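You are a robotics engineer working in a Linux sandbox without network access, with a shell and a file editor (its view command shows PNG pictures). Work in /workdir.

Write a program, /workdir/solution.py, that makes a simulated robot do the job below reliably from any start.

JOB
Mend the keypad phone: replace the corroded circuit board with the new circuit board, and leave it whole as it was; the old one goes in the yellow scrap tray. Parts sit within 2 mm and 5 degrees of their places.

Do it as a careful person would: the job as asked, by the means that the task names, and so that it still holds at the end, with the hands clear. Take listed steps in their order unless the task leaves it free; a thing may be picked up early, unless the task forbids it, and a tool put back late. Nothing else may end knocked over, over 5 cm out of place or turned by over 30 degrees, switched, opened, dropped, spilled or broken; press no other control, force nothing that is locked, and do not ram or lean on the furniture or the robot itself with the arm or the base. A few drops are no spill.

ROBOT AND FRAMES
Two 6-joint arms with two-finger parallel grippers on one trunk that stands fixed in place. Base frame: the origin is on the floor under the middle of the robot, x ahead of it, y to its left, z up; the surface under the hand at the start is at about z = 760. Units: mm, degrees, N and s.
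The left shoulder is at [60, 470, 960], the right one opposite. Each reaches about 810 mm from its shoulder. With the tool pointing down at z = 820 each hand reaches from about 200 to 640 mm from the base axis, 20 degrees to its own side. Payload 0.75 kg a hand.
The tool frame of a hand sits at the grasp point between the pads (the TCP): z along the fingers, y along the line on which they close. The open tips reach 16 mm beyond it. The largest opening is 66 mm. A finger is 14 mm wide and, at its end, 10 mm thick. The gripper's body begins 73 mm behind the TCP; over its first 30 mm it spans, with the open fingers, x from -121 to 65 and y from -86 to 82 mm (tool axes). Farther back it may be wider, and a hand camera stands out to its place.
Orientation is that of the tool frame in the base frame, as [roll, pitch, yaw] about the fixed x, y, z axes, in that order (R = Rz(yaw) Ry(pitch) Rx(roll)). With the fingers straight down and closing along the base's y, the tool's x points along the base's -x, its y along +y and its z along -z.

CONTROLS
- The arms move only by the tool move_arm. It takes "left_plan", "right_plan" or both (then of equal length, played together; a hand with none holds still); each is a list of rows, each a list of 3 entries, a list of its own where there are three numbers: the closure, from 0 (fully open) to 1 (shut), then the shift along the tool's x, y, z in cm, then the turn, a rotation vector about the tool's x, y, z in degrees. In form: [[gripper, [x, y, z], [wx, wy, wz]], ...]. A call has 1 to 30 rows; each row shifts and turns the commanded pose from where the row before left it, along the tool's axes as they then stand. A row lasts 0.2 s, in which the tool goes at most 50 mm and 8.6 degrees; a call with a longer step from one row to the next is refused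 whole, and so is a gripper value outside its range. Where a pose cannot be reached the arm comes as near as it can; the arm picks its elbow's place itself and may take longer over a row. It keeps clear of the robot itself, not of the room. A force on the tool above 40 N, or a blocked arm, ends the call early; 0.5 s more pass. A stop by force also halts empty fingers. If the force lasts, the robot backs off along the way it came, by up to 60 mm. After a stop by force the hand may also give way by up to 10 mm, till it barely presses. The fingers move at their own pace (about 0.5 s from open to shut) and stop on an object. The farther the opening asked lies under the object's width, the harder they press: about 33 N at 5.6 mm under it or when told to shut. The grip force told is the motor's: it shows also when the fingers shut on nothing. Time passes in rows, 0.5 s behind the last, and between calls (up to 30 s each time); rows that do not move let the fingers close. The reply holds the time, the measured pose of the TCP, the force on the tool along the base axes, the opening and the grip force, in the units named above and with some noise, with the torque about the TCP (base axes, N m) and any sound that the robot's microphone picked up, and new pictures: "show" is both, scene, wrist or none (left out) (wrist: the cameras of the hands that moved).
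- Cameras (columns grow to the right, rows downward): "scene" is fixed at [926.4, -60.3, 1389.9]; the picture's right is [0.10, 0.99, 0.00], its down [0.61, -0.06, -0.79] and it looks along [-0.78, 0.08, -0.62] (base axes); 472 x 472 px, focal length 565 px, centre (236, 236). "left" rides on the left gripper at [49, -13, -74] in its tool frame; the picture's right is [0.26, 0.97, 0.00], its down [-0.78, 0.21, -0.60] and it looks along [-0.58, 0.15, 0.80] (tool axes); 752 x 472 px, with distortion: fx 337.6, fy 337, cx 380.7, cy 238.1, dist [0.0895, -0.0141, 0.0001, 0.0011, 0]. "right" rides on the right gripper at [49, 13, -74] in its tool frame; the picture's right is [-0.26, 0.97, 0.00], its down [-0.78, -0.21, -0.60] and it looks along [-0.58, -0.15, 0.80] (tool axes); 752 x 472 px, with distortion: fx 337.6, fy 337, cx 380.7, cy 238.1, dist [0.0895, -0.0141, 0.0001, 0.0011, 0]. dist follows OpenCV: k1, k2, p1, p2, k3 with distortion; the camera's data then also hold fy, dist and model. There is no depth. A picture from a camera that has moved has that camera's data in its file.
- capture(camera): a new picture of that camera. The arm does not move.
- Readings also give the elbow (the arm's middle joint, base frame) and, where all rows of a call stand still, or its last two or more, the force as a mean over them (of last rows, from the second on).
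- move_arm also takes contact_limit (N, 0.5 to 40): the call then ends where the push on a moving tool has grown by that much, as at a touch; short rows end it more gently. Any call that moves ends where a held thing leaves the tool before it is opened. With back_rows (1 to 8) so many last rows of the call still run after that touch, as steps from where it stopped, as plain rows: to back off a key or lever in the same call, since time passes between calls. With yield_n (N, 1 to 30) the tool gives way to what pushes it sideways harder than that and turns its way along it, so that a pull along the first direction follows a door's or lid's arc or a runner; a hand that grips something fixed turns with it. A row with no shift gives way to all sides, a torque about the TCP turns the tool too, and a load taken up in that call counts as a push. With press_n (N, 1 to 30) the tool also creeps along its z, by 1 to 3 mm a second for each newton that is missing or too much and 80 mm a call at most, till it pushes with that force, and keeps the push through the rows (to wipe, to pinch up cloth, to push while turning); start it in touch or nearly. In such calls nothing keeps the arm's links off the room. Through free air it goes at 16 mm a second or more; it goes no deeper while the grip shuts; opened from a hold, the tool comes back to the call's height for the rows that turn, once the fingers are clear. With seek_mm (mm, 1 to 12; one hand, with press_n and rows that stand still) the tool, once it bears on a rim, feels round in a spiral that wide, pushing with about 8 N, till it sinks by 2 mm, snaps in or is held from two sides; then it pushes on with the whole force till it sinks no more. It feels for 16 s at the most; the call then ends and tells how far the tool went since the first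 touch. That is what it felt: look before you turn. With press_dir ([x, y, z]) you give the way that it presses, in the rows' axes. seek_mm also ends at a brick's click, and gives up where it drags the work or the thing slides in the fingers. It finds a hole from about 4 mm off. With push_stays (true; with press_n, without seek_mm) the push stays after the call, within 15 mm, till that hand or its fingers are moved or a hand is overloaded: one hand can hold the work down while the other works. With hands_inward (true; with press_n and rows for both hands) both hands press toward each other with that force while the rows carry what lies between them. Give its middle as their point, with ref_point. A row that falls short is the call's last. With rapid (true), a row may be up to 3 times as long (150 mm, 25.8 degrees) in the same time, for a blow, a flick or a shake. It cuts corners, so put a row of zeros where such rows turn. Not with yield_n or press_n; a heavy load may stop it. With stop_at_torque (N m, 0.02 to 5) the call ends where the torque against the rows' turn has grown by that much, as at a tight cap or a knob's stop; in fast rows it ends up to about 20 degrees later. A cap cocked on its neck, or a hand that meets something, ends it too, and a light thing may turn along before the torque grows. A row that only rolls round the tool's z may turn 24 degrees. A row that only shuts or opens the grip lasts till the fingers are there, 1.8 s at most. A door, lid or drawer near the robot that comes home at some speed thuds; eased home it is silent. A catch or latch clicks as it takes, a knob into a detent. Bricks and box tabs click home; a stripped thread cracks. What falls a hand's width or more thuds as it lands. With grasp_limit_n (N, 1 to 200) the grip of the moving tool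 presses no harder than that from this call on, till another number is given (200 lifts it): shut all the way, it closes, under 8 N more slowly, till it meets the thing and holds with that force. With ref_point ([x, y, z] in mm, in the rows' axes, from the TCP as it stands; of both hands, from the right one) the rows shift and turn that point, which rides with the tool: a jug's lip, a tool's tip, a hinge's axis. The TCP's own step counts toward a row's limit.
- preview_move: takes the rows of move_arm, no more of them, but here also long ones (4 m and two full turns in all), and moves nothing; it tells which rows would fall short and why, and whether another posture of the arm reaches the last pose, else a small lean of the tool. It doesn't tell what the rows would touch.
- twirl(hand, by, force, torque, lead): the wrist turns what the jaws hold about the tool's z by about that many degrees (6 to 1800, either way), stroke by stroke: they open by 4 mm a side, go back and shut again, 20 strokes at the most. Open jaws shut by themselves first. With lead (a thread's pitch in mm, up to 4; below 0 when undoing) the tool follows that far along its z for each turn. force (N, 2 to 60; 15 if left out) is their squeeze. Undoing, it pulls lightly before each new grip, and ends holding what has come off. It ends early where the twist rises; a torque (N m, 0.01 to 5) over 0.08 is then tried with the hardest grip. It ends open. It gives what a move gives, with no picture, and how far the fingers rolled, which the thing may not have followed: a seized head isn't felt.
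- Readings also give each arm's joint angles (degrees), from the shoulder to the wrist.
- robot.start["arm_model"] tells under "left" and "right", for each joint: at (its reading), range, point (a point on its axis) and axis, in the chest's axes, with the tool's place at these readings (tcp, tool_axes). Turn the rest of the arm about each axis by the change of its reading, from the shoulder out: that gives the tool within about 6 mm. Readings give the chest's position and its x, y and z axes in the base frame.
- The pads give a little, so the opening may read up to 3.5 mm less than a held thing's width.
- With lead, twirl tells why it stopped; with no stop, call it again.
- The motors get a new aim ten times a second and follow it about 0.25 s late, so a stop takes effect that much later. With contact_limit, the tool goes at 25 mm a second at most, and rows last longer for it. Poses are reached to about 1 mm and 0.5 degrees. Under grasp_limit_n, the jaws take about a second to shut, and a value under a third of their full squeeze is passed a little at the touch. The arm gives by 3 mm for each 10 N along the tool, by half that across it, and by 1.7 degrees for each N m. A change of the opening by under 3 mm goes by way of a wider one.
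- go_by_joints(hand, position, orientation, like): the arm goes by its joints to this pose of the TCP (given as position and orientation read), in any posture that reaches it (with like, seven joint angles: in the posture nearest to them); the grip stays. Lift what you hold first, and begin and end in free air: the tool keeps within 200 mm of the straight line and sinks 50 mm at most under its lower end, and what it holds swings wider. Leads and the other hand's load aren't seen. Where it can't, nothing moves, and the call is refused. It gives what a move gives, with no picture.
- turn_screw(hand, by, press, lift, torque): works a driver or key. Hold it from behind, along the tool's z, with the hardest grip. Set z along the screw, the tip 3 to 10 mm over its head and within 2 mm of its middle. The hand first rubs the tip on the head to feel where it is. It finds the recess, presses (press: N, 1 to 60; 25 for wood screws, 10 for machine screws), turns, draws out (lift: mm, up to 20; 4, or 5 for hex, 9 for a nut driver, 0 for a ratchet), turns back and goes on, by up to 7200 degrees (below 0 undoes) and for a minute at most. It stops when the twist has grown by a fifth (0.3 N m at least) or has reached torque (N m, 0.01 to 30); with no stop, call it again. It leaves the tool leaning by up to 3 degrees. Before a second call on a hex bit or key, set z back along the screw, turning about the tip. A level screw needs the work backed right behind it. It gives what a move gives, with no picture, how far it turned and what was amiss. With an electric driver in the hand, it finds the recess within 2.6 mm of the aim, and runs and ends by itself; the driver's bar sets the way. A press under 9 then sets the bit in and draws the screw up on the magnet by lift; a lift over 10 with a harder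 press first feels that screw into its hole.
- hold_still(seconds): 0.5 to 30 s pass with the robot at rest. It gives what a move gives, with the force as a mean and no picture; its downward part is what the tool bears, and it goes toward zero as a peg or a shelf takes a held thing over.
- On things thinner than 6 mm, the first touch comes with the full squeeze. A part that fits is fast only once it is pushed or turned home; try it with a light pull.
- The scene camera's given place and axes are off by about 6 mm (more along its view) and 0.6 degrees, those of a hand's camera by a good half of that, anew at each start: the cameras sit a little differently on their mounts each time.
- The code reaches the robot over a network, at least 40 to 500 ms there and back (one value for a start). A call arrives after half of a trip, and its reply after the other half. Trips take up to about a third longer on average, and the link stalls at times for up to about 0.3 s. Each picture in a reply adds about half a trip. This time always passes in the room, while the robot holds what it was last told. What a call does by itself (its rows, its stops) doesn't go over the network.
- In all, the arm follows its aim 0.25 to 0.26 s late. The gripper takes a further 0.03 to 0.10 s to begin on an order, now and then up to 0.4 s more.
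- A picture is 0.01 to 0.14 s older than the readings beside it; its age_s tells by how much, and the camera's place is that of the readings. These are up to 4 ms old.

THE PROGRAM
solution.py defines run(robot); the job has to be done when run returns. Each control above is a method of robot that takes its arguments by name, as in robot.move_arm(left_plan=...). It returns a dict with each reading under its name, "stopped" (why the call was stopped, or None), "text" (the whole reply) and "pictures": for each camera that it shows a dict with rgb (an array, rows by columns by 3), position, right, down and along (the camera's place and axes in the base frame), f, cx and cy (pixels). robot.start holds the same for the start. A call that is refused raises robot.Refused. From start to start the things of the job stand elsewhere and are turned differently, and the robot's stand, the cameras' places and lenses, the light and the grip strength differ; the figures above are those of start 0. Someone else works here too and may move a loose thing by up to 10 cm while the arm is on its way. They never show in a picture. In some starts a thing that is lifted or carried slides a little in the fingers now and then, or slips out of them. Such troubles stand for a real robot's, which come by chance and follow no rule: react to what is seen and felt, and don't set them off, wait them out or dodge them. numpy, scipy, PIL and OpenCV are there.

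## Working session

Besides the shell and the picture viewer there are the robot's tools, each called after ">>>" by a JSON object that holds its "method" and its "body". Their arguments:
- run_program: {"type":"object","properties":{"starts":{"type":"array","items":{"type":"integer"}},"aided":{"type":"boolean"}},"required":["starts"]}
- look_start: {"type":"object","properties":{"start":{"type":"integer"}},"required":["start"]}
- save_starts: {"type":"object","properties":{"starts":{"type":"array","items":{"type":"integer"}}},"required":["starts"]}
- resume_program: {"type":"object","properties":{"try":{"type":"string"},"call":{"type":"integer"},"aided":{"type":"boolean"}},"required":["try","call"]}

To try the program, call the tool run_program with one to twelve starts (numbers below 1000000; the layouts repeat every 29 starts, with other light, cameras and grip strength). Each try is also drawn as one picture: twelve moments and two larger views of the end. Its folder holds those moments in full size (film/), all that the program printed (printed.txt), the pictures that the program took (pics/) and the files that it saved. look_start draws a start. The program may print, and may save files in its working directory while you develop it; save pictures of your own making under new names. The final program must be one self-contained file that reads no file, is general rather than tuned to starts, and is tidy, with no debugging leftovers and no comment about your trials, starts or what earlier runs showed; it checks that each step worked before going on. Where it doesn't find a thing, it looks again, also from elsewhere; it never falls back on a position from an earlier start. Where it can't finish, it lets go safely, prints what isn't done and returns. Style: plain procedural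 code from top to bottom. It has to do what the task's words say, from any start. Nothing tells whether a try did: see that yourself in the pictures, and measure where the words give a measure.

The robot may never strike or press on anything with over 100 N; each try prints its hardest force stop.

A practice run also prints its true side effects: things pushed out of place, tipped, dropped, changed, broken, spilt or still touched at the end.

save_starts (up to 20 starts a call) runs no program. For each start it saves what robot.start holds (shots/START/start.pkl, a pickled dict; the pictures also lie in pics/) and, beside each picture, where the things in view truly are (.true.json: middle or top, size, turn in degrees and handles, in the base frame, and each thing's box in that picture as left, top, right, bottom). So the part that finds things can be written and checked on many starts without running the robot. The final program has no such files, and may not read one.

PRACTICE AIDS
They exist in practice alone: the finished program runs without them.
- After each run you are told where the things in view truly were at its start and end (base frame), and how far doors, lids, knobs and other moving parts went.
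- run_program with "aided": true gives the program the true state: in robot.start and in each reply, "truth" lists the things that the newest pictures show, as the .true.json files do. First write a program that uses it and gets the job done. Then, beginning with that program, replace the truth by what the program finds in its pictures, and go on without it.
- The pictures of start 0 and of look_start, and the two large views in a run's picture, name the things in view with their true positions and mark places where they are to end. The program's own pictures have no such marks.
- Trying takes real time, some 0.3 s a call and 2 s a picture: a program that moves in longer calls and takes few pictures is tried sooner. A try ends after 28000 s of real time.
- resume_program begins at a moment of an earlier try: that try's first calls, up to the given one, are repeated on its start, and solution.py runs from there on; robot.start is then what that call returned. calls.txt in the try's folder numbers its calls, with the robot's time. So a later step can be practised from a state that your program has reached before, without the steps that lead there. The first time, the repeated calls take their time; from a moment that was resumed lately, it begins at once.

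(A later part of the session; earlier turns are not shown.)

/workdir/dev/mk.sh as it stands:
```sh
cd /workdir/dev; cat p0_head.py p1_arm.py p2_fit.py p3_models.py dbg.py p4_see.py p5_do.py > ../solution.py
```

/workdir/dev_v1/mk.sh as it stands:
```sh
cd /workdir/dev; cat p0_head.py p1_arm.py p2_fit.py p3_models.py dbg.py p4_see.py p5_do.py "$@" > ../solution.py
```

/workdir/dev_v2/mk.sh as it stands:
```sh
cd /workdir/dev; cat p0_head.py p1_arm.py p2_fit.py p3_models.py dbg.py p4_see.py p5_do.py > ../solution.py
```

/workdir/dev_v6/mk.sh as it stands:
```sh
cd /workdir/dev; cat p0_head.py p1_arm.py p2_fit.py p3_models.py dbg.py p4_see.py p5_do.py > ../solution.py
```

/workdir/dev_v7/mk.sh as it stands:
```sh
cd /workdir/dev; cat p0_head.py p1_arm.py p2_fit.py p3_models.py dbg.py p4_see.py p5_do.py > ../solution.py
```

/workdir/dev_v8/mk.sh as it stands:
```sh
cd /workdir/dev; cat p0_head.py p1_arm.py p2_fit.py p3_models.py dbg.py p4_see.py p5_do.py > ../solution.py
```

>>> {"method": "run_program", "body": {"starts": [173,144,174,177]}}

```text
start 173: the program ran to its end; ended at 590 s after 179 calls; force stops 0; side effects: none; picture: runs/052_start173/film.png
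truly, at the start (base frame, mm): new circuit board middle [333.0, 112.0, 772.0], turned -141.0 degrees; inner frame middle [350.0, -50.0, 792.0], turned -90.0 degrees; blue back cover middle [350.0, -50.0, 798.0], turned -90.0 degrees; yellow scrap tray top [350.0, -215.0, 764.0], turned -90.0 degrees; yellow scrap tray middle [350.0, -215.0, 771.0], turned -90.0 degrees; board rest middle [291.0, 95.0, 765.0], turned -59.0 degrees; charging plug middle [423.0, -380.0, 763.0], turned -90.0 degrees; keypad phone holder middle [350.0, -50.0, 774.0], turned -90.0 degrees; phone with a flat battery middle [550.0, -310.0, 764.0], turned 90.0 degrees; spare battery middle [565.0, -240.0, 763.0], turned -90.0 degrees; charging cable middle [391.0, -463.0, 763.0]; spare battery middle [565.0, -175.0, 763.0], turned -90.0 degrees; spare battery middle [565.0, -110.0, 763.0], turned -90.0 degrees; screen warming plate middle [680.0, -470.0, 797.0], turned -90.0 degrees; bench charger middle [490.0, -610.0, 777.0], turned -90.0 degrees
truly, at the end (base frame, mm): new circuit board middle [350.0, -50.0, 789.0], turned -90.0 degrees; inner frame middle [350.0, -50.0, 792.0], turned -90.0 degrees; blue back cover middle [350.0, -50.0, 798.0], turned -90.0 degrees; corroded circuit board middle [352.0, -216.0, 767.0], turned -90.0 degrees; yellow scrap tray top [350.0, -214.0, 764.0], turned -90.0 degrees; yellow scrap tray middle [350.0, -214.0, 771.0], turned -90.0 degrees; charging plug middle [423.0, -380.0, 763.0], turned -90.0 degrees; charging cable middle [391.0, -463.0, 763.0]; board rest middle [291.0, 95.0, 765.0], turned -59.0 degrees; phone with a flat battery middle [550.0, -310.0, 764.0], turned 90.0 degrees; spare battery middle [565.0, -240.0, 763.0], turned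 -90.0 degrees; keypad phone holder middle [350.0, -50.0, 774.0], turned -90.0 degrees; bench charger middle [490.0, -610.0, 777.0], turned -90.0 degrees; warming plate key middle [610.0, -540.0, 788.0], slid to -0.0 (shut 0.0, open 2.0)
truly, parts that move: warming plate key slides from 0 (shut) to 2 (open) mm: -0 at the start, -0 to -0 on the way, -0 at the end
The phone is mended and the old board is in the tray.

start 144: the program ran to its end; ended at 690 s after 201 calls; force stops 0; side effects: none; picture: runs/052_start144/film.png
truly, at the start (base frame, mm): new circuit board middle [333.0, 112.0, 772.0], turned -141.0 degrees; inner frame middle [350.0, -50.0, 792.0], turned -90.0 degrees; blue back cover middle [350.0, -50.0, 798.0], turned -90.0 degrees; yellow scrap tray top [350.0, -215.0, 764.0], turned -90.0 degrees; board rest middle [291.0, 95.0, 765.0], turned -59.0 degrees; keypad phone holder middle [350.0, -50.0, 774.0], turned -90.0 degrees; yellow scrap tray middle [350.0, -215.0, 771.0], turned -90.0 degrees; charging plug middle [423.0, -380.0, 763.0], turned -90.0 degrees; spare battery middle [565.0, -175.0, 763.0], turned -90.0 degrees; spare battery middle [565.0, -240.0, 763.0], turned -90.0 degrees; spare battery middle [565.0, -110.0, 763.0], turned -90.0 degrees; phone with a flat battery middle [550.0, -310.0, 764.0], turned 90.0 degrees; charging cable middle [391.0, -463.0, 763.0]
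truly, at the end (base frame, mm): new circuit board middle [350.0, -49.0, 789.0], turned -90.0 degrees; inner frame middle [350.0, -49.0, 792.0], turned -90.0 degrees; blue back cover middle [350.0, -49.0, 798.0], turned -90.0 degrees; corroded circuit board middle [350.0, -211.0, 767.0], turned -89.0 degrees; yellow scrap tray top [350.0, -212.0, 764.0], turned -90.0 degrees; yellow scrap tray middle [350.0, -212.0, 771.0], turned -90.0 degrees; charging plug middle [423.0, -380.0, 763.0], turned -90.0 degrees; charging cable middle [391.0, -463.0, 763.0]; board rest middle [290.0, 94.0, 765.0], turned -59.0 degrees; phone with a flat battery middle [550.0, -310.0, 764.0], turned 90.0 degrees; keypad phone holder middle [350.0, -49.0, 774.0], turned -90.0 degrees; spare battery middle [565.0, -240.0, 763.0], turned -90.0 degrees; spare battery middle [565.0, -175.0, 763.0], turned -90.0 degrees; bench charger middle [490.0, -610.0, 777.0], turned -90.0 degrees; spare battery middle [565.0, -110.0, 763.0], turned -90.0 degrees; warming plate key middle [610.0, -540.0, 788.0], slid to -0.0 (shut 0.0, open 2.0)
truly, parts that move: warming plate key slides from 0 (shut) to 2 (open) mm: -0 at the start, -0 to -0 on the way, -0 at the end
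The phone is mended and the old board is in the tray.

start 174: the program ran to its end; ended at 652 s after 190 calls; force stops 0; side effects: none; picture: runs/052_start174/film.png
truly, at the start (base frame, mm): new circuit board middle [463.0, 187.0, 765.0], turned 151.0 degrees; inner frame middle [350.0, -50.0, 792.0], turned -90.0 degrees; blue back cover middle [350.0, -50.0, 798.0], turned -90.0 degrees; yellow scrap tray top [350.0, -215.0, 764.0], turned -90.0 degrees; yellow scrap tray middle [350.0, -215.0, 771.0], turned -90.0 degrees; keypad phone holder middle [350.0, -50.0, 774.0], turned -90.0 degrees; board rest middle [431.0, 101.0, 765.0], turned -63.0 degrees; spare battery middle [565.0, -175.0, 763.0], turned -90.0 degrees; spare battery middle [565.0, -240.0, 763.0], turned -90.0 degrees; charging plug middle [423.0, -380.0, 763.0], turned -90.0 degrees; phone with a flat battery middle [550.0, -310.0, 764.0], turned 90.0 degrees; spare battery middle [565.0, -110.0, 763.0], turned -90.0 degrees; charging cable middle [391.0, -463.0, 763.0]; screen warming plate middle [680.0, -470.0, 797.0], turned -90.0 degrees
truly, at the end (base frame, mm): new circuit board middle [350.0, -51.0, 789.0], turned -90.0 degrees; inner frame middle [350.0, -51.0, 792.0], turned -90.0 degrees; blue back cover middle [350.0, -51.0, 798.0], turned -90.0 degrees; corroded circuit board middle [346.0, -214.0, 766.0], turned -89.0 degrees; yellow scrap tray top [346.0, -213.0, 764.0], turned -90.0 degrees; yellow scrap tray middle [346.0, -213.0, 771.0], turned -90.0 degrees; charging plug middle [423.0, -380.0, 763.0], turned -90.0 degrees; charging cable middle [391.0, -463.0, 763.0]; phone with a flat battery middle [550.0, -310.0, 764.0], turned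 90.0 degrees; board rest middle [431.0, 101.0, 765.0], turned -63.0 degrees; keypad phone holder middle [350.0, -51.0, 774.0], turned -90.0 degrees; spare battery middle [565.0, -240.0, 763.0], turned -90.0 degrees; spare battery middle [565.0, -175.0, 763.0], turned -90.0 degrees; bench charger middle [490.0, -610.0, 777.0], turned -90.0 degrees; spare battery middle [565.0, -110.0, 763.0], turned -90.0 degrees
truly, parts that move: warming plate key slides from 0 (shut) to 2 (open) mm: -0 at the start, -0 to -0 on the way, -0 at the end
the right hand was stopped: stopped in row 9 (right hand): the held thing left the tool; the commanded pose is now the measured one
The phone is mended and the old board is in the tray.

start 177: the program ran to its end; ended at 566 s after 176 calls; force stops 0; side effects: none; picture: runs/052_start177/film.png
truly, at the start (base frame, mm): new circuit board middle [366.0, 192.0, 772.0], turned 136.0 degrees; inner frame middle [350.0, 50.0, 792.0], turned -90.0 degrees; blue back cover middle [350.0, 50.0, 798.0], turned -90.0 degrees; yellow scrap tray top [350.0, -115.0, 764.0], turned -90.0 degrees; keypad phone holder middle [350.0, 50.0, 774.0], turned -90.0 degrees; board rest middle [409.0, 217.0, 765.0], turned -92.0 degrees; yellow scrap tray middle [350.0, -115.0, 771.0], turned -90.0 degrees; spare battery middle [565.0, -10.0, 763.0], turned -90.0 degrees; charging plug middle [423.0, -280.0, 763.0], turned -90.0 degrees; spare battery middle [565.0, -75.0, 763.0], turned -90.0 degrees; spare battery middle [565.0, -140.0, 763.0], turned -90.0 degrees; phone with a flat battery middle [550.0, -210.0, 764.0], turned 90.0 degrees; charging cable middle [391.0, -363.0, 763.0]
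truly, at the end (base frame, mm): inner frame middle [350.0, 49.0, 792.0], turned -90.0 degrees; blue back cover middle [350.0, 49.0, 798.0], turned -90.0 degrees; corroded circuit board middle [347.0, -118.0, 767.0], turned -89.0 degrees; yellow scrap tray top [349.0, -119.0, 764.0], turned -90.0 degrees; charging cable middle [391.0, -363.0, 763.0]; charging plug middle [423.0, -280.0, 763.0], turned -90.0 degrees; board rest middle [408.0, 217.0, 765.0], turned -92.0 degrees; yellow scrap tray middle [349.0, -119.0, 771.0], turned -90.0 degrees; bench charger middle [490.0, -510.0, 777.0], turned -90.0 degrees; phone with a flat battery middle [550.0, -210.0, 764.0], turned 90.0 degrees; keypad phone holder middle [350.0, 49.0, 774.0], turned -90.0 degrees; warming plate key middle [610.0, -440.0, 788.0], slid to -0.0 (shut 0.0, open 2.0); spare battery middle [565.0, -140.0, 763.0], turned -90.0 degrees; screen warming plate middle [680.0, -370.0, 797.0], turned -90.0 degrees
truly, parts that move: warming plate key slides from 0 (shut) to 2 (open) mm: -0 at the start, -0 to -0 on the way, -0 at the end
The phone is mended and the old board is in the tray.
```

```bash
cd /workdir; for s in 173 144 174 177; do echo == $s; awk '/PLAN new board/{f=1} /PLAN frame seat/{f=0} f' runs/052_start$s/trace.txt | grep -E "PLAN|spot|lower|check|!!!|grip|find" | sed -E 's/( +(new|tra|hol|res) m?[0-9.]+( [0-9.]+)?\/-?[0-9.]+)+//' | cut -c1-150; done
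```

```text
== 173
PLAN new board seat left -12 0 table 5.0 short 0.0
 75  367 l grip   [312.3 123.8 789.  -16.5  10.6 -50.1] F [ 0. -1.  0.] o 38.7   
spot [340.   42.5] 15.325509040282782
 79  380 l lower  [ 0.5 -1.  -0.8  0.  -0.3  0.2] F [0. 1. 1.] o 38.7 stopped in row 9 (  
PLAN new board seat right -20 0 direct 2.1 short 0.0
 86  405 r grip   [322.2  34.2 776.8   0.3  -0.6  15.3] F [1. 2. 0.] o 40.9   
 94  428 r check  [-0.1  0.  -0.6 -0.9 -0.1 -0.3] F [-1. -2. -1.] o 47.8 new board 0.3 [-0.2 -0.8 -1.  -0.4]
== 144
PLAN new board seat left -12 0 table 5.0 short 0.0
 75  398 l grip   [327.3 117.3 788.9 -16.5  10.2 -50.7] F [ 1. -1.  0.] o 39.2   
spot [362.5  30. ] -0.017684446851973235
 79  411 l lower  [-1.4  3.4  4.3  0.5  0.3 -0.4] F [-2.  2.  0.] o 39.2 stopped in row 5 (  
 80  413 l lower  [-1.5  2.4  1.   0.3  0.4 -0.2] F [ 1. -2.  0.] o 39.2 stopped in row 3 (  
PLAN new board seat right -20 0 direct 2.3 short 0.0
 86  439 r grip   [338.4  34.8 776.5   0.2  -0.5  -0.8] F [1. 2. 1.] o 40.9   
 95  466 r check  [-0.3 -1.6  0.5 -3.7 -0.4 -1. ] F [2. 2. 0.] o 47.9 new board 2.6 [ 2.2 -0.5 -1.2  1.5]
PLAN new board seat right -20 0 direct 0.2 short 0.4
101  479 r grip   [323.7 -56.9 803.7  -3.   -0.3  -0.9] F [0. 0. 0.] o 41.3   
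113  506 r check  [ 0.3  0.  -0.6  0.2 -0.6  0.3] F [2. 3. 0.] o 47.7 new board 0.4 [-0.2 -0.  -1.1 -1.3]
== 174
PLAN new board seat left -12 0 table 5.0 short 0.0
 75  380 l grip   [ 479.7  201.   778.7   -1.2   -3.8 -117.9] F [0. 0. 0.] o 40.6   
spot [357.6 -39. ] 0.8073873460254262
 81  398 l lower  [ 1.   2.1 12.5  0.4 -0.3  0.3] F [-2.  5.  0.] o 40.6 stopped in row 1 (  
 82  400 l lower  [ 1.6  0.6  0.4  0.1 -0.5  0.1] F [0. 1. 1.] o 40.6 stopped in row 6 (  
 84  406 l check  [-1.8  7.3  1.  -0.8 -1.   0. ] F [ 0.  0. -1.] o 47.7 new board 7.3 [ 2.2  1.6 -0.3  0.3]
PLAN new board seat right -20 0 direct 0.7 short 0.0
 89  424 r grip   [339.5 -40.6 803.8   0.9  -1.    1.1] F [ 0. -1.  0.] o 41.1   
 95  439 r check  [-0.1  0.  -0.6 -0.1 -0.7  0.1] F [-2. -2. -1.] o 48.0 new board 0.1 [ 0.1  0.  -1.3 -1.3]
== 177
PLAN new board seat left -20 0 direct 0.6 short 0.0
 76  371 l grip   [ 369.6  199.1  788.7    4.2   11.  -133.9] F [ 1. -1.  0.] o 40.8   
 84  393 l check  [ 0.1  0.1 -1.1  0.1 -1.1  0.3] F [ 1. -1.  0.] o 47.9 new board 0.5 [-0.   0.  -2.2 -2.2]
```

```bash
cd /workdir; sh dev/mk.sh; rm -rf dev_v9; cp -r dev dev_v9
```

```text
(no output)
```

>>> {"method": "run_program", "body": {"starts": [180,181,182,183,184,185,186,187,188,189,190,202]}}

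```text
start 180: the program ran to its end; ended at 601 s after 181 calls; force stops 0; side effects: none; picture: runs/053_start180/film.png
truly, at the start (base frame, mm): new circuit board middle [532.0, 204.0, 763.0], turned -91.0 degrees; inner frame middle [450.0, -50.0, 792.0], turned -90.0 degrees; blue back cover middle [450.0, -50.0, 798.0], turned -90.0 degrees; yellow scrap tray top [450.0, -215.0, 764.0], turned -90.0 degrees; board rest middle [450.0, 95.0, 765.0], turned -90.0 degrees; yellow scrap tray middle [450.0, -215.0, 771.0], turned -90.0 degrees; keypad phone holder middle [450.0, -50.0, 774.0], turned -90.0 degrees; charging plug middle [523.0, -380.0, 763.0], turned -90.0 degrees; charging cable middle [491.0, -463.0, 763.0]; phone with a flat battery middle [650.0, -310.0, 764.0], turned 90.0 degrees; spare battery middle [665.0, -240.0, 763.0], turned -90.0 degrees; spare battery middle [665.0, -175.0, 763.0], turned -90.0 degrees; spare battery middle [665.0, -110.0, 763.0], turned -90.0 degrees
truly, at the end (base frame, mm): new circuit board middle [450.0, -50.0, 789.0], turned -90.0 degrees; inner frame middle [450.0, -50.0, 792.0], turned -90.0 degrees; blue back cover middle [450.0, -50.0, 798.0], turned -90.0 degrees; corroded circuit board middle [451.0, -211.0, 767.0], turned -90.0 degrees; yellow scrap tray top [450.0, -214.0, 764.0], turned -90.0 degrees; yellow scrap tray middle [450.0, -214.0, 771.0], turned -90.0 degrees; charging plug middle [523.0, -380.0, 763.0], turned -90.0 degrees; charging cable middle [491.0, -463.0, 763.0]; board rest middle [450.0, 95.0, 765.0], turned -90.0 degrees; keypad phone holder middle [450.0, -50.0, 774.0], turned -90.0 degrees; phone with a flat battery middle [650.0, -310.0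, 764.0], turned 90.0 degrees
truly, parts that move: warming plate key slides from 0 (shut) to 2 (open) mm: -0 at the start, -0 to -0 on the way, -0 at the end
the new board is not where it was
The phone is mended and the old board is in the tray.

start 181: the program ran to its end; ended at 582 s after 177 calls; force stops 0; side effects: none; picture: runs/053_start181/film.png
truly, at the start (base frame, mm): new circuit board middle [344.0, 179.0, 765.0], turned 91.0 degrees; inner frame middle [350.0, 50.0, 792.0], turned -90.0 degrees; blue back cover middle [350.0, 50.0, 798.0], turned -90.0 degrees; yellow scrap tray top [350.0, -115.0, 764.0], turned -90.0 degrees; yellow scrap tray middle [350.0, -115.0, 771.0], turned -90.0 degrees; keypad phone holder middle [350.0, 50.0, 774.0], turned -90.0 degrees; board rest middle [436.0, 218.0, 765.0], turned -98.0 degrees; spare battery middle [565.0, -75.0, 763.0], turned -90.0 degrees; spare battery middle [565.0, -140.0, 763.0], turned -90.0 degrees; charging cable middle [391.0, -363.0, 763.0]; phone with a flat battery middle [550.0, -210.0, 764.0], turned 90.0 degrees; spare battery middle [565.0, -10.0, 763.0], turned -90.0 degrees
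truly, at the end (base frame, mm): inner frame middle [350.0, 49.0, 792.0], turned -90.0 degrees; blue back cover middle [350.0, 49.0, 798.0], turned -90.0 degrees; corroded circuit board middle [349.0, -118.0, 767.0], turned -89.0 degrees; yellow scrap tray top [350.0, -115.0, 764.0], turned -90.0 degrees; charging cable middle [391.0, -363.0, 763.0]; charging plug middle [423.0, -280.0, 763.0], turned -90.0 degrees; board rest middle [436.0, 218.0, 765.0], turned -98.0 degrees; yellow scrap tray middle [350.0, -115.0, 771.0], turned -90.0 degrees; bench charger middle [490.0, -510.0, 777.0], turned -90.0 degrees; phone with a flat battery middle [550.0, -210.0, 764.0], turned 90.0 degrees; keypad phone holder middle [350.0, 49.0, 774.0], turned -90.0 degrees; warming plate key middle [610.0, -440.0, 788.0], slid to -0.0 (shut 0.0, open 2.0); spare battery middle [565.0, -140.0, 763.0], turned -90.0 degrees; screen warming plate middle [680.0, -370.0, 797.0], turned -90.0 degrees; spare battery middle [565.0, -75.0, 763.0], turned -90.0 degrees
truly, parts that move: warming plate key slides from 0 (shut) to 2 (open) mm: -0 at the start, -0 to -0 on the way, -0 at the end; short tweezers leg turns from 0 (shut) to 3 (open) degrees: -0 at the start, -0 to -0 on the way, -0 at the end
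the left hand was stopped: stopped in row 14 (left hand): the held thing left the tool; the commanded pose is now the measured one
the left hand was stopped: stopped in row 21 (left hand): the held thing left the tool; the commanded pose is now the measured one
the left hand was stopped: stopped in row 8 (left hand): the held thing left the tool; the commanded pose is now the measured one
The phone is mended and the old board is in the tray.

start 182: the program ran to its end; ended at 708 s after 194 calls; force stops 0; side effects: none; picture: runs/053_start182/film.png
truly, at the start (base frame, mm): new circuit board middle [358.0, 192.0, 770.0], turned 53.0 degrees; inner frame middle [350.0, 50.0, 792.0], turned -90.0 degrees; blue back cover middle [350.0, 50.0, 798.0], turned -90.0 degrees; yellow scrap tray top [350.0, -115.0, 764.0], turned -90.0 degrees; yellow scrap tray middle [350.0, -115.0, 771.0], turned -90.0 degrees; keypad phone holder middle [350.0, 50.0, 774.0], turned -90.0 degrees; charging plug middle [423.0, -280.0, 763.0], turned -90.0 degrees; spare battery middle [565.0, -75.0, 763.0], turned -90.0 degrees; spare battery middle [565.0, -140.0, 763.0], turned -90.0 degrees; spare battery middle [565.0, -10.0, 763.0], turned -90.0 degrees; phone with a flat battery middle [550.0, -210.0, 764.0], turned 90.0 degrees; board rest middle [424.0, 179.0, 765.0], turned -65.0 degrees; charging cable middle [391.0, -363.0, 763.0]
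truly, at the end (base frame, mm): inner frame middle [350.0, 49.0, 792.0], turned -90.0 degrees; blue back cover middle [350.0, 49.0, 798.0], turned -90.0 degrees; corroded circuit board middle [351.0, -116.0, 767.0], turned -90.0 degrees; yellow scrap tray top [350.0, -115.0, 764.0], turned -90.0 degrees; charging cable middle [391.0, -363.0, 763.0]; charging plug middle [423.0, -280.0, 763.0], turned -90.0 degrees; board rest middle [424.0, 179.0, 765.0], turned -65.0 degrees; yellow scrap tray middle [350.0, -115.0, 771.0], turned -90.0 degrees; bench charger middle [490.0, -510.0, 777.0], turned -90.0 degrees; keypad phone holder middle [350.0, 49.0, 774.0], turned -90.0 degrees; phone with a flat battery middle [550.0, -210.0, 764.0], turned 90.0 degrees; warming plate key middle [610.0, -440.0, 788.0], slid to -0.0 (shut 0.0, open 2.0); spare battery middle [565.0, -140.0, 763.0], turned -90.0 degrees
truly, parts that move: warming plate key slides from 0 (shut) to 2 (open) mm: -0 at the start, -0 to -0 on the way, -0 at the end; short tweezers leg turns from 0 (shut) to 3 (open) degrees: -0 at the start, -0 to -0 on the way, -0 at the end
The phone is mended and the old board is in the tray.

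start 183: the program ran to its end; ended at 661 s after 213 calls; force stops 0; side effects: none; picture: runs/053_start183/film.png
truly, at the start (base frame, mm): new circuit board middle [375.0, 188.0, 763.0], turned 92.0 degrees; inner frame middle [450.0, -50.0, 792.0], turned -90.0 degrees; blue back cover middle [450.0, -50.0, 798.0], turned -90.0 degrees; yellow scrap tray top [450.0, -215.0, 764.0], turned -90.0 degrees; board rest middle [450.0, 95.0, 765.0], turned -90.0 degrees; yellow scrap tray middle [450.0, -215.0, 771.0], turned -90.0 degrees; keypad phone holder middle [450.0, -50.0, 774.0], turned -90.0 degrees; charging cable middle [491.0, -463.0, 763.0]
truly, at the end (base frame, mm): new circuit board middle [450.0, -49.0, 789.0], turned -90.0 degrees; inner frame middle [450.0, -49.0, 792.0], turned -90.0 degrees; blue back cover middle [450.0, -49.0, 798.0], turned -90.0 degrees; corroded circuit board middle [450.0, -218.0, 767.0], turned -89.0 degrees; yellow scrap tray top [449.0, -219.0, 764.0], turned -89.0 degrees; yellow scrap tray middle [449.0, -219.0, 771.0], turned -89.0 degrees; charging plug middle [523.0, -380.0, 763.0], turned -90.0 degrees; charging cable middle [491.0, -464.0, 763.0]; board rest middle [450.0, 95.0, 765.0], turned -90.0 degrees; keypad phone holder middle [450.0, -49.0, 774.0], turned -90.0 degrees; phone with a flat battery middle [650.0, -310.0, 764.0], turned 90.0 degrees
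truly, parts that move: warming plate key slides from 0 (shut) to 2 (open) mm: -0 at the start, -0 to -0 on the way, -0 at the end
the right hand was stopped: stopped in row 8 (right hand): the held thing left the tool; the commanded pose is now the measured one
the right hand was stopped: stopped in row 7 (right hand): the held thing left the tool; the commanded pose is now the measured one
the right hand was stopped: stopped in row 9 (right hand): the held thing left the tool; the commanded pose is now the measured one
The phone is mended and the old board is in the tray.

start 184: the program ran to its end; ended at 530 s after 172 calls; force stops 0; side effects: none; picture: runs/053_start184/film.png
truly, at the start (base frame, mm): new circuit board middle [375.0, 186.0, 767.0], turned -149.0 degrees; inner frame middle [350.0, 50.0, 792.0], turned -90.0 degrees; blue back cover middle [350.0, 50.0, 798.0], turned -90.0 degrees; yellow scrap tray top [350.0, -115.0, 764.0], turned -90.0 degrees; yellow scrap tray middle [350.0, -115.0, 771.0], turned -90.0 degrees; keypad phone holder middle [350.0, 50.0, 774.0], turned -90.0 degrees; board rest middle [440.0, 202.0, 765.0], turned -102.0 degrees; charging plug middle [423.0, -280.0, 763.0], turned -90.0 degrees; spare battery middle [565.0, -75.0, 763.0], turned -90.0 degrees; spare battery middle [565.0, -140.0, 763.0], turned -90.0 degrees; phone with a flat battery middle [550.0, -210.0, 764.0], turned 90.0 degrees; spare battery middle [565.0, -10.0, 763.0], turned -90.0 degrees; charging cable middle [391.0, -363.0, 763.0]; finger cot box middle [690.0, 394.0, 778.0], turned -61.0 degrees; rubber band middle [734.0, 245.0, 761.0]; spare parts box middle [690.0, 508.0, 793.0], turned -90.0 degrees
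truly, at the end (base frame, mm): inner frame middle [350.0, 49.0, 792.0], turned -90.0 degrees; blue back cover middle [350.0, 49.0, 798.0], turned -90.0 degrees; corroded circuit board middle [349.0, -112.0, 767.0], turned -90.0 degrees; yellow scrap tray top [350.0, -115.0, 764.0], turned -90.0 degrees; charging cable middle [391.0, -363.0, 763.0]; charging plug middle [423.0, -280.0, 763.0], turned -90.0 degrees; board rest middle [439.0, 202.0, 765.0], turned -102.0 degrees; yellow scrap tray middle [350.0, -115.0, 771.0], turned -90.0 degrees; bench charger middle [490.0, -510.0, 777.0], turned -90.0 degrees; keypad phone holder middle [350.0, 49.0, 774.0], turned -90.0 degrees; phone with a flat battery middle [550.0, -210.0, 764.0], turned 90.0 degrees; warming plate key middle [610.0, -440.0, 788.0], slid to -0.0 (shut 0.0, open 2.0)
truly, parts that move: warming plate key slides from 0 (shut) to 2 (open) mm: -0 at the start, -0 to -0 on the way, -0 at the end
The phone is mended and the old board is in the tray.

start 185: the program ran to its end; ended at 544 s after 169 calls; force stops 0; side effects: none; picture: runs/053_start185/film.png
truly, at the start (base frame, mm): new circuit board middle [490.0, 194.0, 769.0], turned -80.0 degrees; inner frame middle [450.0, 50.0, 792.0], turned -90.0 degrees; blue back cover middle [450.0, 50.0, 798.0], turned -90.0 degrees; yellow scrap tray top [450.0, -115.0, 764.0], turned -90.0 degrees; yellow scrap tray middle [450.0, -115.0, 771.0], turned -90.0 degrees; keypad phone holder middle [450.0, 50.0, 774.0], turned -90.0 degrees; spare battery middle [665.0, -75.0, 763.0], turned -90.0 degrees; spare battery middle [665.0, -10.0, 763.0], turned -90.0 degrees; spare battery middle [665.0, -140.0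, 763.0], turned -90.0 degrees; charging cable middle [491.0, -363.0, 763.0]; phone with a flat battery middle [650.0, -210.0, 764.0], turned 90.0 degrees; board rest middle [570.0, 224.0, 765.0], turned -60.0 degrees
truly, at the end (base frame, mm): inner frame middle [450.0, 50.0, 792.0], turned -90.0 degrees; blue back cover middle [450.0, 50.0, 798.0], turned -90.0 degrees; corroded circuit board middle [449.0, -114.0, 767.0], turned -89.0 degrees; yellow scrap tray top [450.0, -118.0, 764.0], turned -90.0 degrees; charging cable middle [491.0, -363.0, 763.0]; charging plug middle [523.0, -280.0, 763.0], turned -90.0 degrees; yellow scrap tray middle [450.0, -118.0, 771.0], turned -90.0 degrees; board rest middle [570.0, 224.0, 765.0], turned -60.0 degrees; keypad phone holder middle [450.0, 50.0, 774.0], turned -90.0 degrees; bench charger middle [590.0, -510.0, 777.0], turned -90.0 degrees
truly, parts that move: short tweezers leg turns from 0 (shut) to 3 (open) degrees: -0 at the start, -0 to -0 on the way, -0 at the end
The phone is mended and the old board is in the tray.

start 186: the program ran to its end; ended at 584 s after 186 calls; force stops 0; side effects: none; picture: runs/053_start186/film.png
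truly, at the start (base frame, mm): new circuit board middle [398.0, 184.0, 772.0], turned -126.0 degrees; inner frame middle [350.0, 50.0, 792.0], turned -90.0 degrees; blue back cover middle [350.0, 50.0, 798.0], turned -90.0 degrees; yellow scrap tray top [350.0, -115.0, 764.0], turned -90.0 degrees; board rest middle [354.0, 213.0, 765.0], turned -108.0 degrees; yellow scrap tray middle [350.0, -115.0, 771.0], turned -90.0 degrees; keypad phone holder middle [350.0, 50.0, 774.0], turned -90.0 degrees; charging plug middle [423.0, -280.0, 763.0], turned -90.0 degrees; spare battery middle [565.0, -75.0, 763.0], turned -90.0 degrees; spare battery middle [565.0, -140.0, 763.0], turned -90.0 degrees; spare battery middle [565.0, -10.0, 763.0], turned -90.0 degrees; phone with a flat battery middle [550.0, -210.0, 764.0], turned 90.0 degrees; charging cable middle [391.0, -363.0, 763.0]; rubber band middle [734.0, 245.0, 761.0]; finger cot box middle [690.0, 394.0, 778.0], turned -61.0 degrees
truly, at the end (base frame, mm): inner frame middle [350.0, 49.0, 792.0], turned -90.0 degrees; blue back cover middle [350.0, 49.0, 798.0], turned -90.0 degrees; corroded circuit board middle [351.0, -114.0, 767.0], turned -90.0 degrees; yellow scrap tray top [350.0, -115.0, 764.0], turned -90.0 degrees; charging cable middle [391.0, -363.0, 763.0]; board rest middle [354.0, 213.0, 765.0], turned -108.0 degrees; charging plug middle [423.0, -280.0, 763.0], turned -90.0 degrees; yellow scrap tray middle [350.0, -115.0, 771.0], turned -90.0 degrees; bench charger middle [490.0, -510.0, 777.0], turned -90.0 degrees; keypad phone holder middle [350.0, 49.0, 774.0], turned -90.0 degrees; phone with a flat battery middle [550.0, -210.0, 764.0], turned 90.0 degrees; warming plate key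 middle [610.0, -440.0, 788.0], slid to -0.0 (shut 0.0, open 2.0); spare battery middle [565.0, -140.0, 763.0], turned -90.0 degrees
truly, parts that move: warming plate key slides from 0 (shut) to 2 (open) mm: -0 at the start, -0 to -0 on the way, -0 at the end
the left hand was stopped: stopped in row 9 (left hand): the held thing left the tool; the commanded pose is now the measured one
The phone is mended and the old board is in the tray.

start 187: the program ran to its end; ended at 596 s after 163 calls; force stops 0; side effects: none; picture: runs/053_start187/film.png
truly, at the start (base frame, mm): new circuit board middle [460.0, 101.0, 774.0], turned -98.0 degrees; inner frame middle [350.0, 0.0, 792.0], turned -90.0 degrees; blue back cover middle [350.0, 0.0, 798.0], turned -90.0 degrees; yellow scrap tray top [350.0, -165.0, 764.0], turned -90.0 degrees; yellow scrap tray middle [350.0, -165.0, 771.0], turned -90.0 degrees; keypad phone holder middle [350.0, 0.0, 774.0], turned -90.0 degrees; charging plug middle [423.0, -330.0, 763.0], turned -90.0 degrees; board rest middle [430.0, 106.0, 765.0], turned -87.0 degrees; spare battery middle [565.0, -125.0, 763.0], turned -90.0 degrees; spare battery middle [565.0, -190.0, 763.0], turned -90.0 degrees; phone with a flat battery middle [550.0, -260.0, 764.0], turned 90.0 degrees; spare battery middle [565.0, -60.0, 763.0], turned -90.0 degrees; charging cable middle [391.0, -413.0, 763.0]
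truly, at the end (base frame, mm): inner frame middle [350.0, -1.0, 792.0], turned -90.0 degrees; blue back cover middle [350.0, -1.0, 798.0], turned -90.0 degrees; corroded circuit board middle [351.0, -168.0, 767.0], turned -89.0 degrees; yellow scrap tray top [350.0, -168.0, 764.0], turned -90.0 degrees; charging cable middle [391.0, -413.0, 763.0]; charging plug middle [423.0, -330.0, 763.0], turned -90.0 degrees; yellow scrap tray middle [350.0, -168.0, 771.0], turned -90.0 degrees; board rest middle [430.0, 106.0, 765.0], turned -87.0 degrees; phone with a flat battery middle [550.0, -260.0, 764.0], turned 90.0 degrees; spare battery middle [565.0, -190.0, 763.0], turned -90.0 degrees; keypad phone holder middle [350.0, -1.0, 774.0], turned -90.0 degrees; warming plate key middle [610.0, -490.0, 788.0], slid to -0.0 (shut 0.0, open 2.0); spare battery middle [565.0, -125.0, 763.0], turned -90.0 degrees; screen warming plate middle [680.0, -420.0, 797.0], turned -90.0 degrees
truly, parts that move: warming plate key slides from 0 (shut) to 2 (open) mm: -0 at the start, -0 to -0 on the way, -0 at the end
the battery is not where it was
The phone is mended and the old board is in the tray.

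start 188: the program ran to its end; ended at 608 s after 177 calls; force stops 0; side effects: none; picture: runs/053_start188/film.png
truly, at the start (base frame, mm): new circuit board middle [374.0, 152.0, 763.0], turned -62.0 degrees; inner frame middle [450.0, -50.0, 792.0], turned -90.0 degrees; blue back cover middle [450.0, -50.0, 798.0], turned -90.0 degrees; yellow scrap tray top [450.0, -215.0, 764.0], turned -90.0 degrees; yellow scrap tray middle [450.0, -215.0, 771.0], turned -90.0 degrees; board rest middle [450.0, 95.0, 765.0], turned -90.0 degrees; keypad phone holder middle [450.0, -50.0, 774.0], turned -90.0 degrees; charging plug middle [523.0, -380.0, 763.0], turned -90.0 degrees; charging cable middle [491.0, -463.0, 763.0]; phone with a flat battery middle [650.0, -310.0, 764.0], turned 90.0 degrees; spare battery middle [665.0, -240.0, 763.0], turned -90.0 degrees; spare battery middle [665.0, -175.0, 763.0], turned -90.0 degrees; spare battery middle [665.0, -110.0, 763.0], turned -90.0 degrees
truly, at the end (base frame, mm): new circuit board middle [450.0, -50.0, 789.0], turned -90.0 degrees; inner frame middle [450.0, -50.0, 792.0], turned -90.0 degrees; blue back cover middle [450.0, -50.0, 798.0], turned -90.0 degrees; corroded circuit board middle [451.0, -214.0, 767.0], turned -90.0 degrees; yellow scrap tray top [450.0, -215.0, 764.0], turned -90.0 degrees; yellow scrap tray middle [450.0, -215.0, 771.0], turned -90.0 degrees; charging plug middle [523.0, -380.0, 763.0], turned -90.0 degrees; charging cable middle [491.0, -463.0, 763.0]; board rest middle [450.0, 95.0, 765.0], turned -90.0 degrees; keypad phone holder middle [450.0, -50.0, 774.0], turned -90.0 degrees; phone with a flat battery middle [650.0, -310.0, 764.0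], turned 90.0 degrees
truly, parts that move: warming plate key slides from 0 (shut) to 2 (open) mm: -0 at the start, -0 to -0 on the way, -0 at the end
The phone is mended and the old board is in the tray.

start 189: the program ran to its end; ended at 552 s after 169 calls; force stops 0; side effects: none; picture: runs/053_start189/film.png
truly, at the start (base frame, mm): new circuit board middle [485.0, 156.0, 765.0], turned -84.0 degrees; inner frame middle [400.0, 50.0, 792.0], turned -90.0 degrees; blue back cover middle [400.0, 50.0, 798.0], turned -90.0 degrees; yellow scrap tray top [400.0, -115.0, 764.0], turned -90.0 degrees; board rest middle [389.0, 184.0, 765.0], turned -79.0 degrees; keypad phone holder middle [400.0, 50.0, 774.0], turned -90.0 degrees; yellow scrap tray middle [400.0, -115.0, 771.0], turned -90.0 degrees; spare battery middle [615.0, -10.0, 763.0], turned -90.0 degrees; charging plug middle [473.0, -280.0, 763.0], turned -90.0 degrees; spare battery middle [615.0, -75.0, 763.0], turned -90.0 degrees; charging cable middle [441.0, -363.0, 763.0]
truly, at the end (base frame, mm): inner frame middle [400.0, 50.0, 792.0], turned -90.0 degrees; blue back cover middle [400.0, 50.0, 798.0], turned -90.0 degrees; corroded circuit board middle [399.0, -113.0, 767.0], turned -91.0 degrees; yellow scrap tray top [400.0, -116.0, 764.0], turned -90.0 degrees; charging cable middle [441.0, -363.0, 763.0]; board rest middle [389.0, 184.0, 765.0], turned -79.0 degrees; charging plug middle [473.0, -280.0, 763.0], turned -90.0 degrees; yellow scrap tray middle [400.0, -116.0, 771.0], turned -90.0 degrees; keypad phone holder middle [400.0, 50.0, 774.0], turned -90.0 degrees; bench charger middle [540.0, -510.0, 777.0], turned -90.0 degrees;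 phone with a flat battery middle [600.0, -210.0, 764.0], turned 90.0 degrees
truly, parts that move: short tweezers leg turns from 0 (shut) to 3 (open) degrees: -0 at the start, -0 to -0 on the way, -0 at the end; warming plate key slides from 0 (shut) to 2 (open) mm: -0 at the start, -0 to -0 on the way, -0 at the end
The phone is mended and the old board is in the tray.

start 190: the program ran to its end; ended at 536 s after 169 calls; force stops 0; side effects: none; picture: runs/053_start190/film.png
truly, at the start (base frame, mm): new circuit board middle [436.0, 197.0, 770.0], turned 12.0 degrees; inner frame middle [450.0, 50.0, 792.0], turned -90.0 degrees; blue back cover middle [450.0, 50.0, 798.0], turned -90.0 degrees; yellow scrap tray top [450.0, -115.0, 764.0], turned -90.0 degrees; yellow scrap tray middle [450.0, -115.0, 771.0], turned -90.0 degrees; charging plug middle [523.0, -280.0, 763.0], turned -90.0 degrees; keypad phone holder middle [450.0, 50.0, 774.0], turned -90.0 degrees; charging cable middle [491.0, -363.0, 763.0]; phone with a flat battery middle [650.0, -210.0, 764.0], turned 90.0 degrees; spare battery middle [665.0, -140.0, 763.0], turned -90.0 degrees; spare battery middle [665.0, -75.0, 763.0], turned -90.0 degrees; spare battery middle [665.0, -10.0, 763.0], turned -90.0 degrees; board rest middle [492.0, 196.0, 765.0], turned -66.0 degrees
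truly, at the end (base frame, mm): inner frame middle [450.0, 50.0, 792.0], turned -90.0 degrees; blue back cover middle [450.0, 50.0, 798.0], turned -90.0 degrees; corroded circuit board middle [449.0, -117.0, 767.0], turned -89.0 degrees; yellow scrap tray top [450.0, -115.0, 764.0], turned -90.0 degrees; charging cable middle [491.0, -363.0, 763.0]; board rest middle [492.0, 196.0, 765.0], turned -66.0 degrees; charging plug middle [523.0, -280.0, 763.0], turned -90.0 degrees; yellow scrap tray middle [450.0, -115.0, 771.0], turned -90.0 degrees; keypad phone holder middle [450.0, 50.0, 774.0], turned -90.0 degrees; bench charger middle [590.0, -510.0, 777.0], turned -90.0 degrees
The phone is mended and the old board is in the tray.

start 202: the program ran to its end; ended at 822 s after 231 calls; force stops 0; side effects: none; picture: runs/053_start202/film.png
truly, at the start (base frame, mm): new circuit board middle [333.0, 112.0, 772.0], turned -141.0 degrees; inner frame middle [350.0, -50.0, 792.0], turned -90.0 degrees; blue back cover middle [350.0, -50.0, 798.0], turned -90.0 degrees; yellow scrap tray top [350.0, -215.0, 764.0], turned -90.0 degrees; board rest middle [291.0, 95.0, 765.0], turned -59.0 degrees; yellow scrap tray middle [350.0, -215.0, 771.0], turned -90.0 degrees; keypad phone holder middle [350.0, -50.0, 774.0], turned -90.0 degrees; charging plug middle [423.0, -380.0, 763.0], turned -90.0 degrees; phone with a flat battery middle [550.0, -310.0, 764.0], turned 90.0 degrees; spare battery middle [565.0, -240.0, 763.0], turned -90.0 degrees; spare battery middle [565.0, -175.0, 763.0], turned -90.0 degrees; charging cable middle [391.0, -463.0, 763.0]
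truly, at the end (base frame, mm): new circuit board middle [347.0, -50.0, 789.0], turned -89.0 degrees; inner frame middle [346.0, -50.0, 792.0], turned -89.0 degrees; blue back cover middle [346.0, -50.0, 798.0], turned -89.0 degrees; corroded circuit board middle [351.0, -214.0, 767.0], turned -90.0 degrees; yellow scrap tray top [350.0, -215.0, 764.0], turned -90.0 degrees; yellow scrap tray middle [350.0, -215.0, 771.0], turned -90.0 degrees; charging plug middle [423.0, -380.0, 763.0], turned -90.0 degrees; charging cable middle [391.0, -463.0, 763.0]; board rest middle [291.0, 95.0, 765.0], turned -59.0 degrees; phone with a flat battery middle [550.0, -310.0, 764.0], turned 90.0 degrees; keypad phone holder middle [346.0, -50.0, 774.0], turned -89.0 degrees; spare battery middle [565.0, -240.0, 763.0], turned -90.0 degrees; bench charger middle [490.0, -610.0, 777.0], turned -90.0 degrees; warming plate key middle [610.0, -540.0, 788.0], slid to -0.0 (shut 0.0, open 2.0)
truly, parts that move: warming plate key slides from 0 (shut) to 2 (open) mm: -0 at the start, -0 to -0 on the way, -0 at the end
the right hand was stopped: stopped in row 17 (right hand): the held thing left the tool; the commanded pose is now the measured one
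the right hand was stopped: stopped in row 11 (right hand): the held thing left the tool; the commanded pose is now the measured one
the right hand was stopped: stopped in row 9 (right hand): the held thing left the tool; the commanded pose is now the measured one
the battery has slipped
The phone is mended and the old board is in the tray.
```

```bash
cd /workdir && sh dev/final.sh && wc solution.py && grep -nE 'DBG|say\(|note\(|FITS|open\(' solution.py; awk 'length>130' solution.py | wc -l; python -c "import ast;ast.parse(open('solution.py').read())"; cp solution.py final_v4.py; cat dev/final.sh
```

```text
 1465  9445 71575 solution.py
0
cd /workdir/dev; cat p0_head.py p1_arm.py p2_fit.py p3_models.py p4_see.py p5_do.py | grep -v '#DBG' > ../solution.py
```

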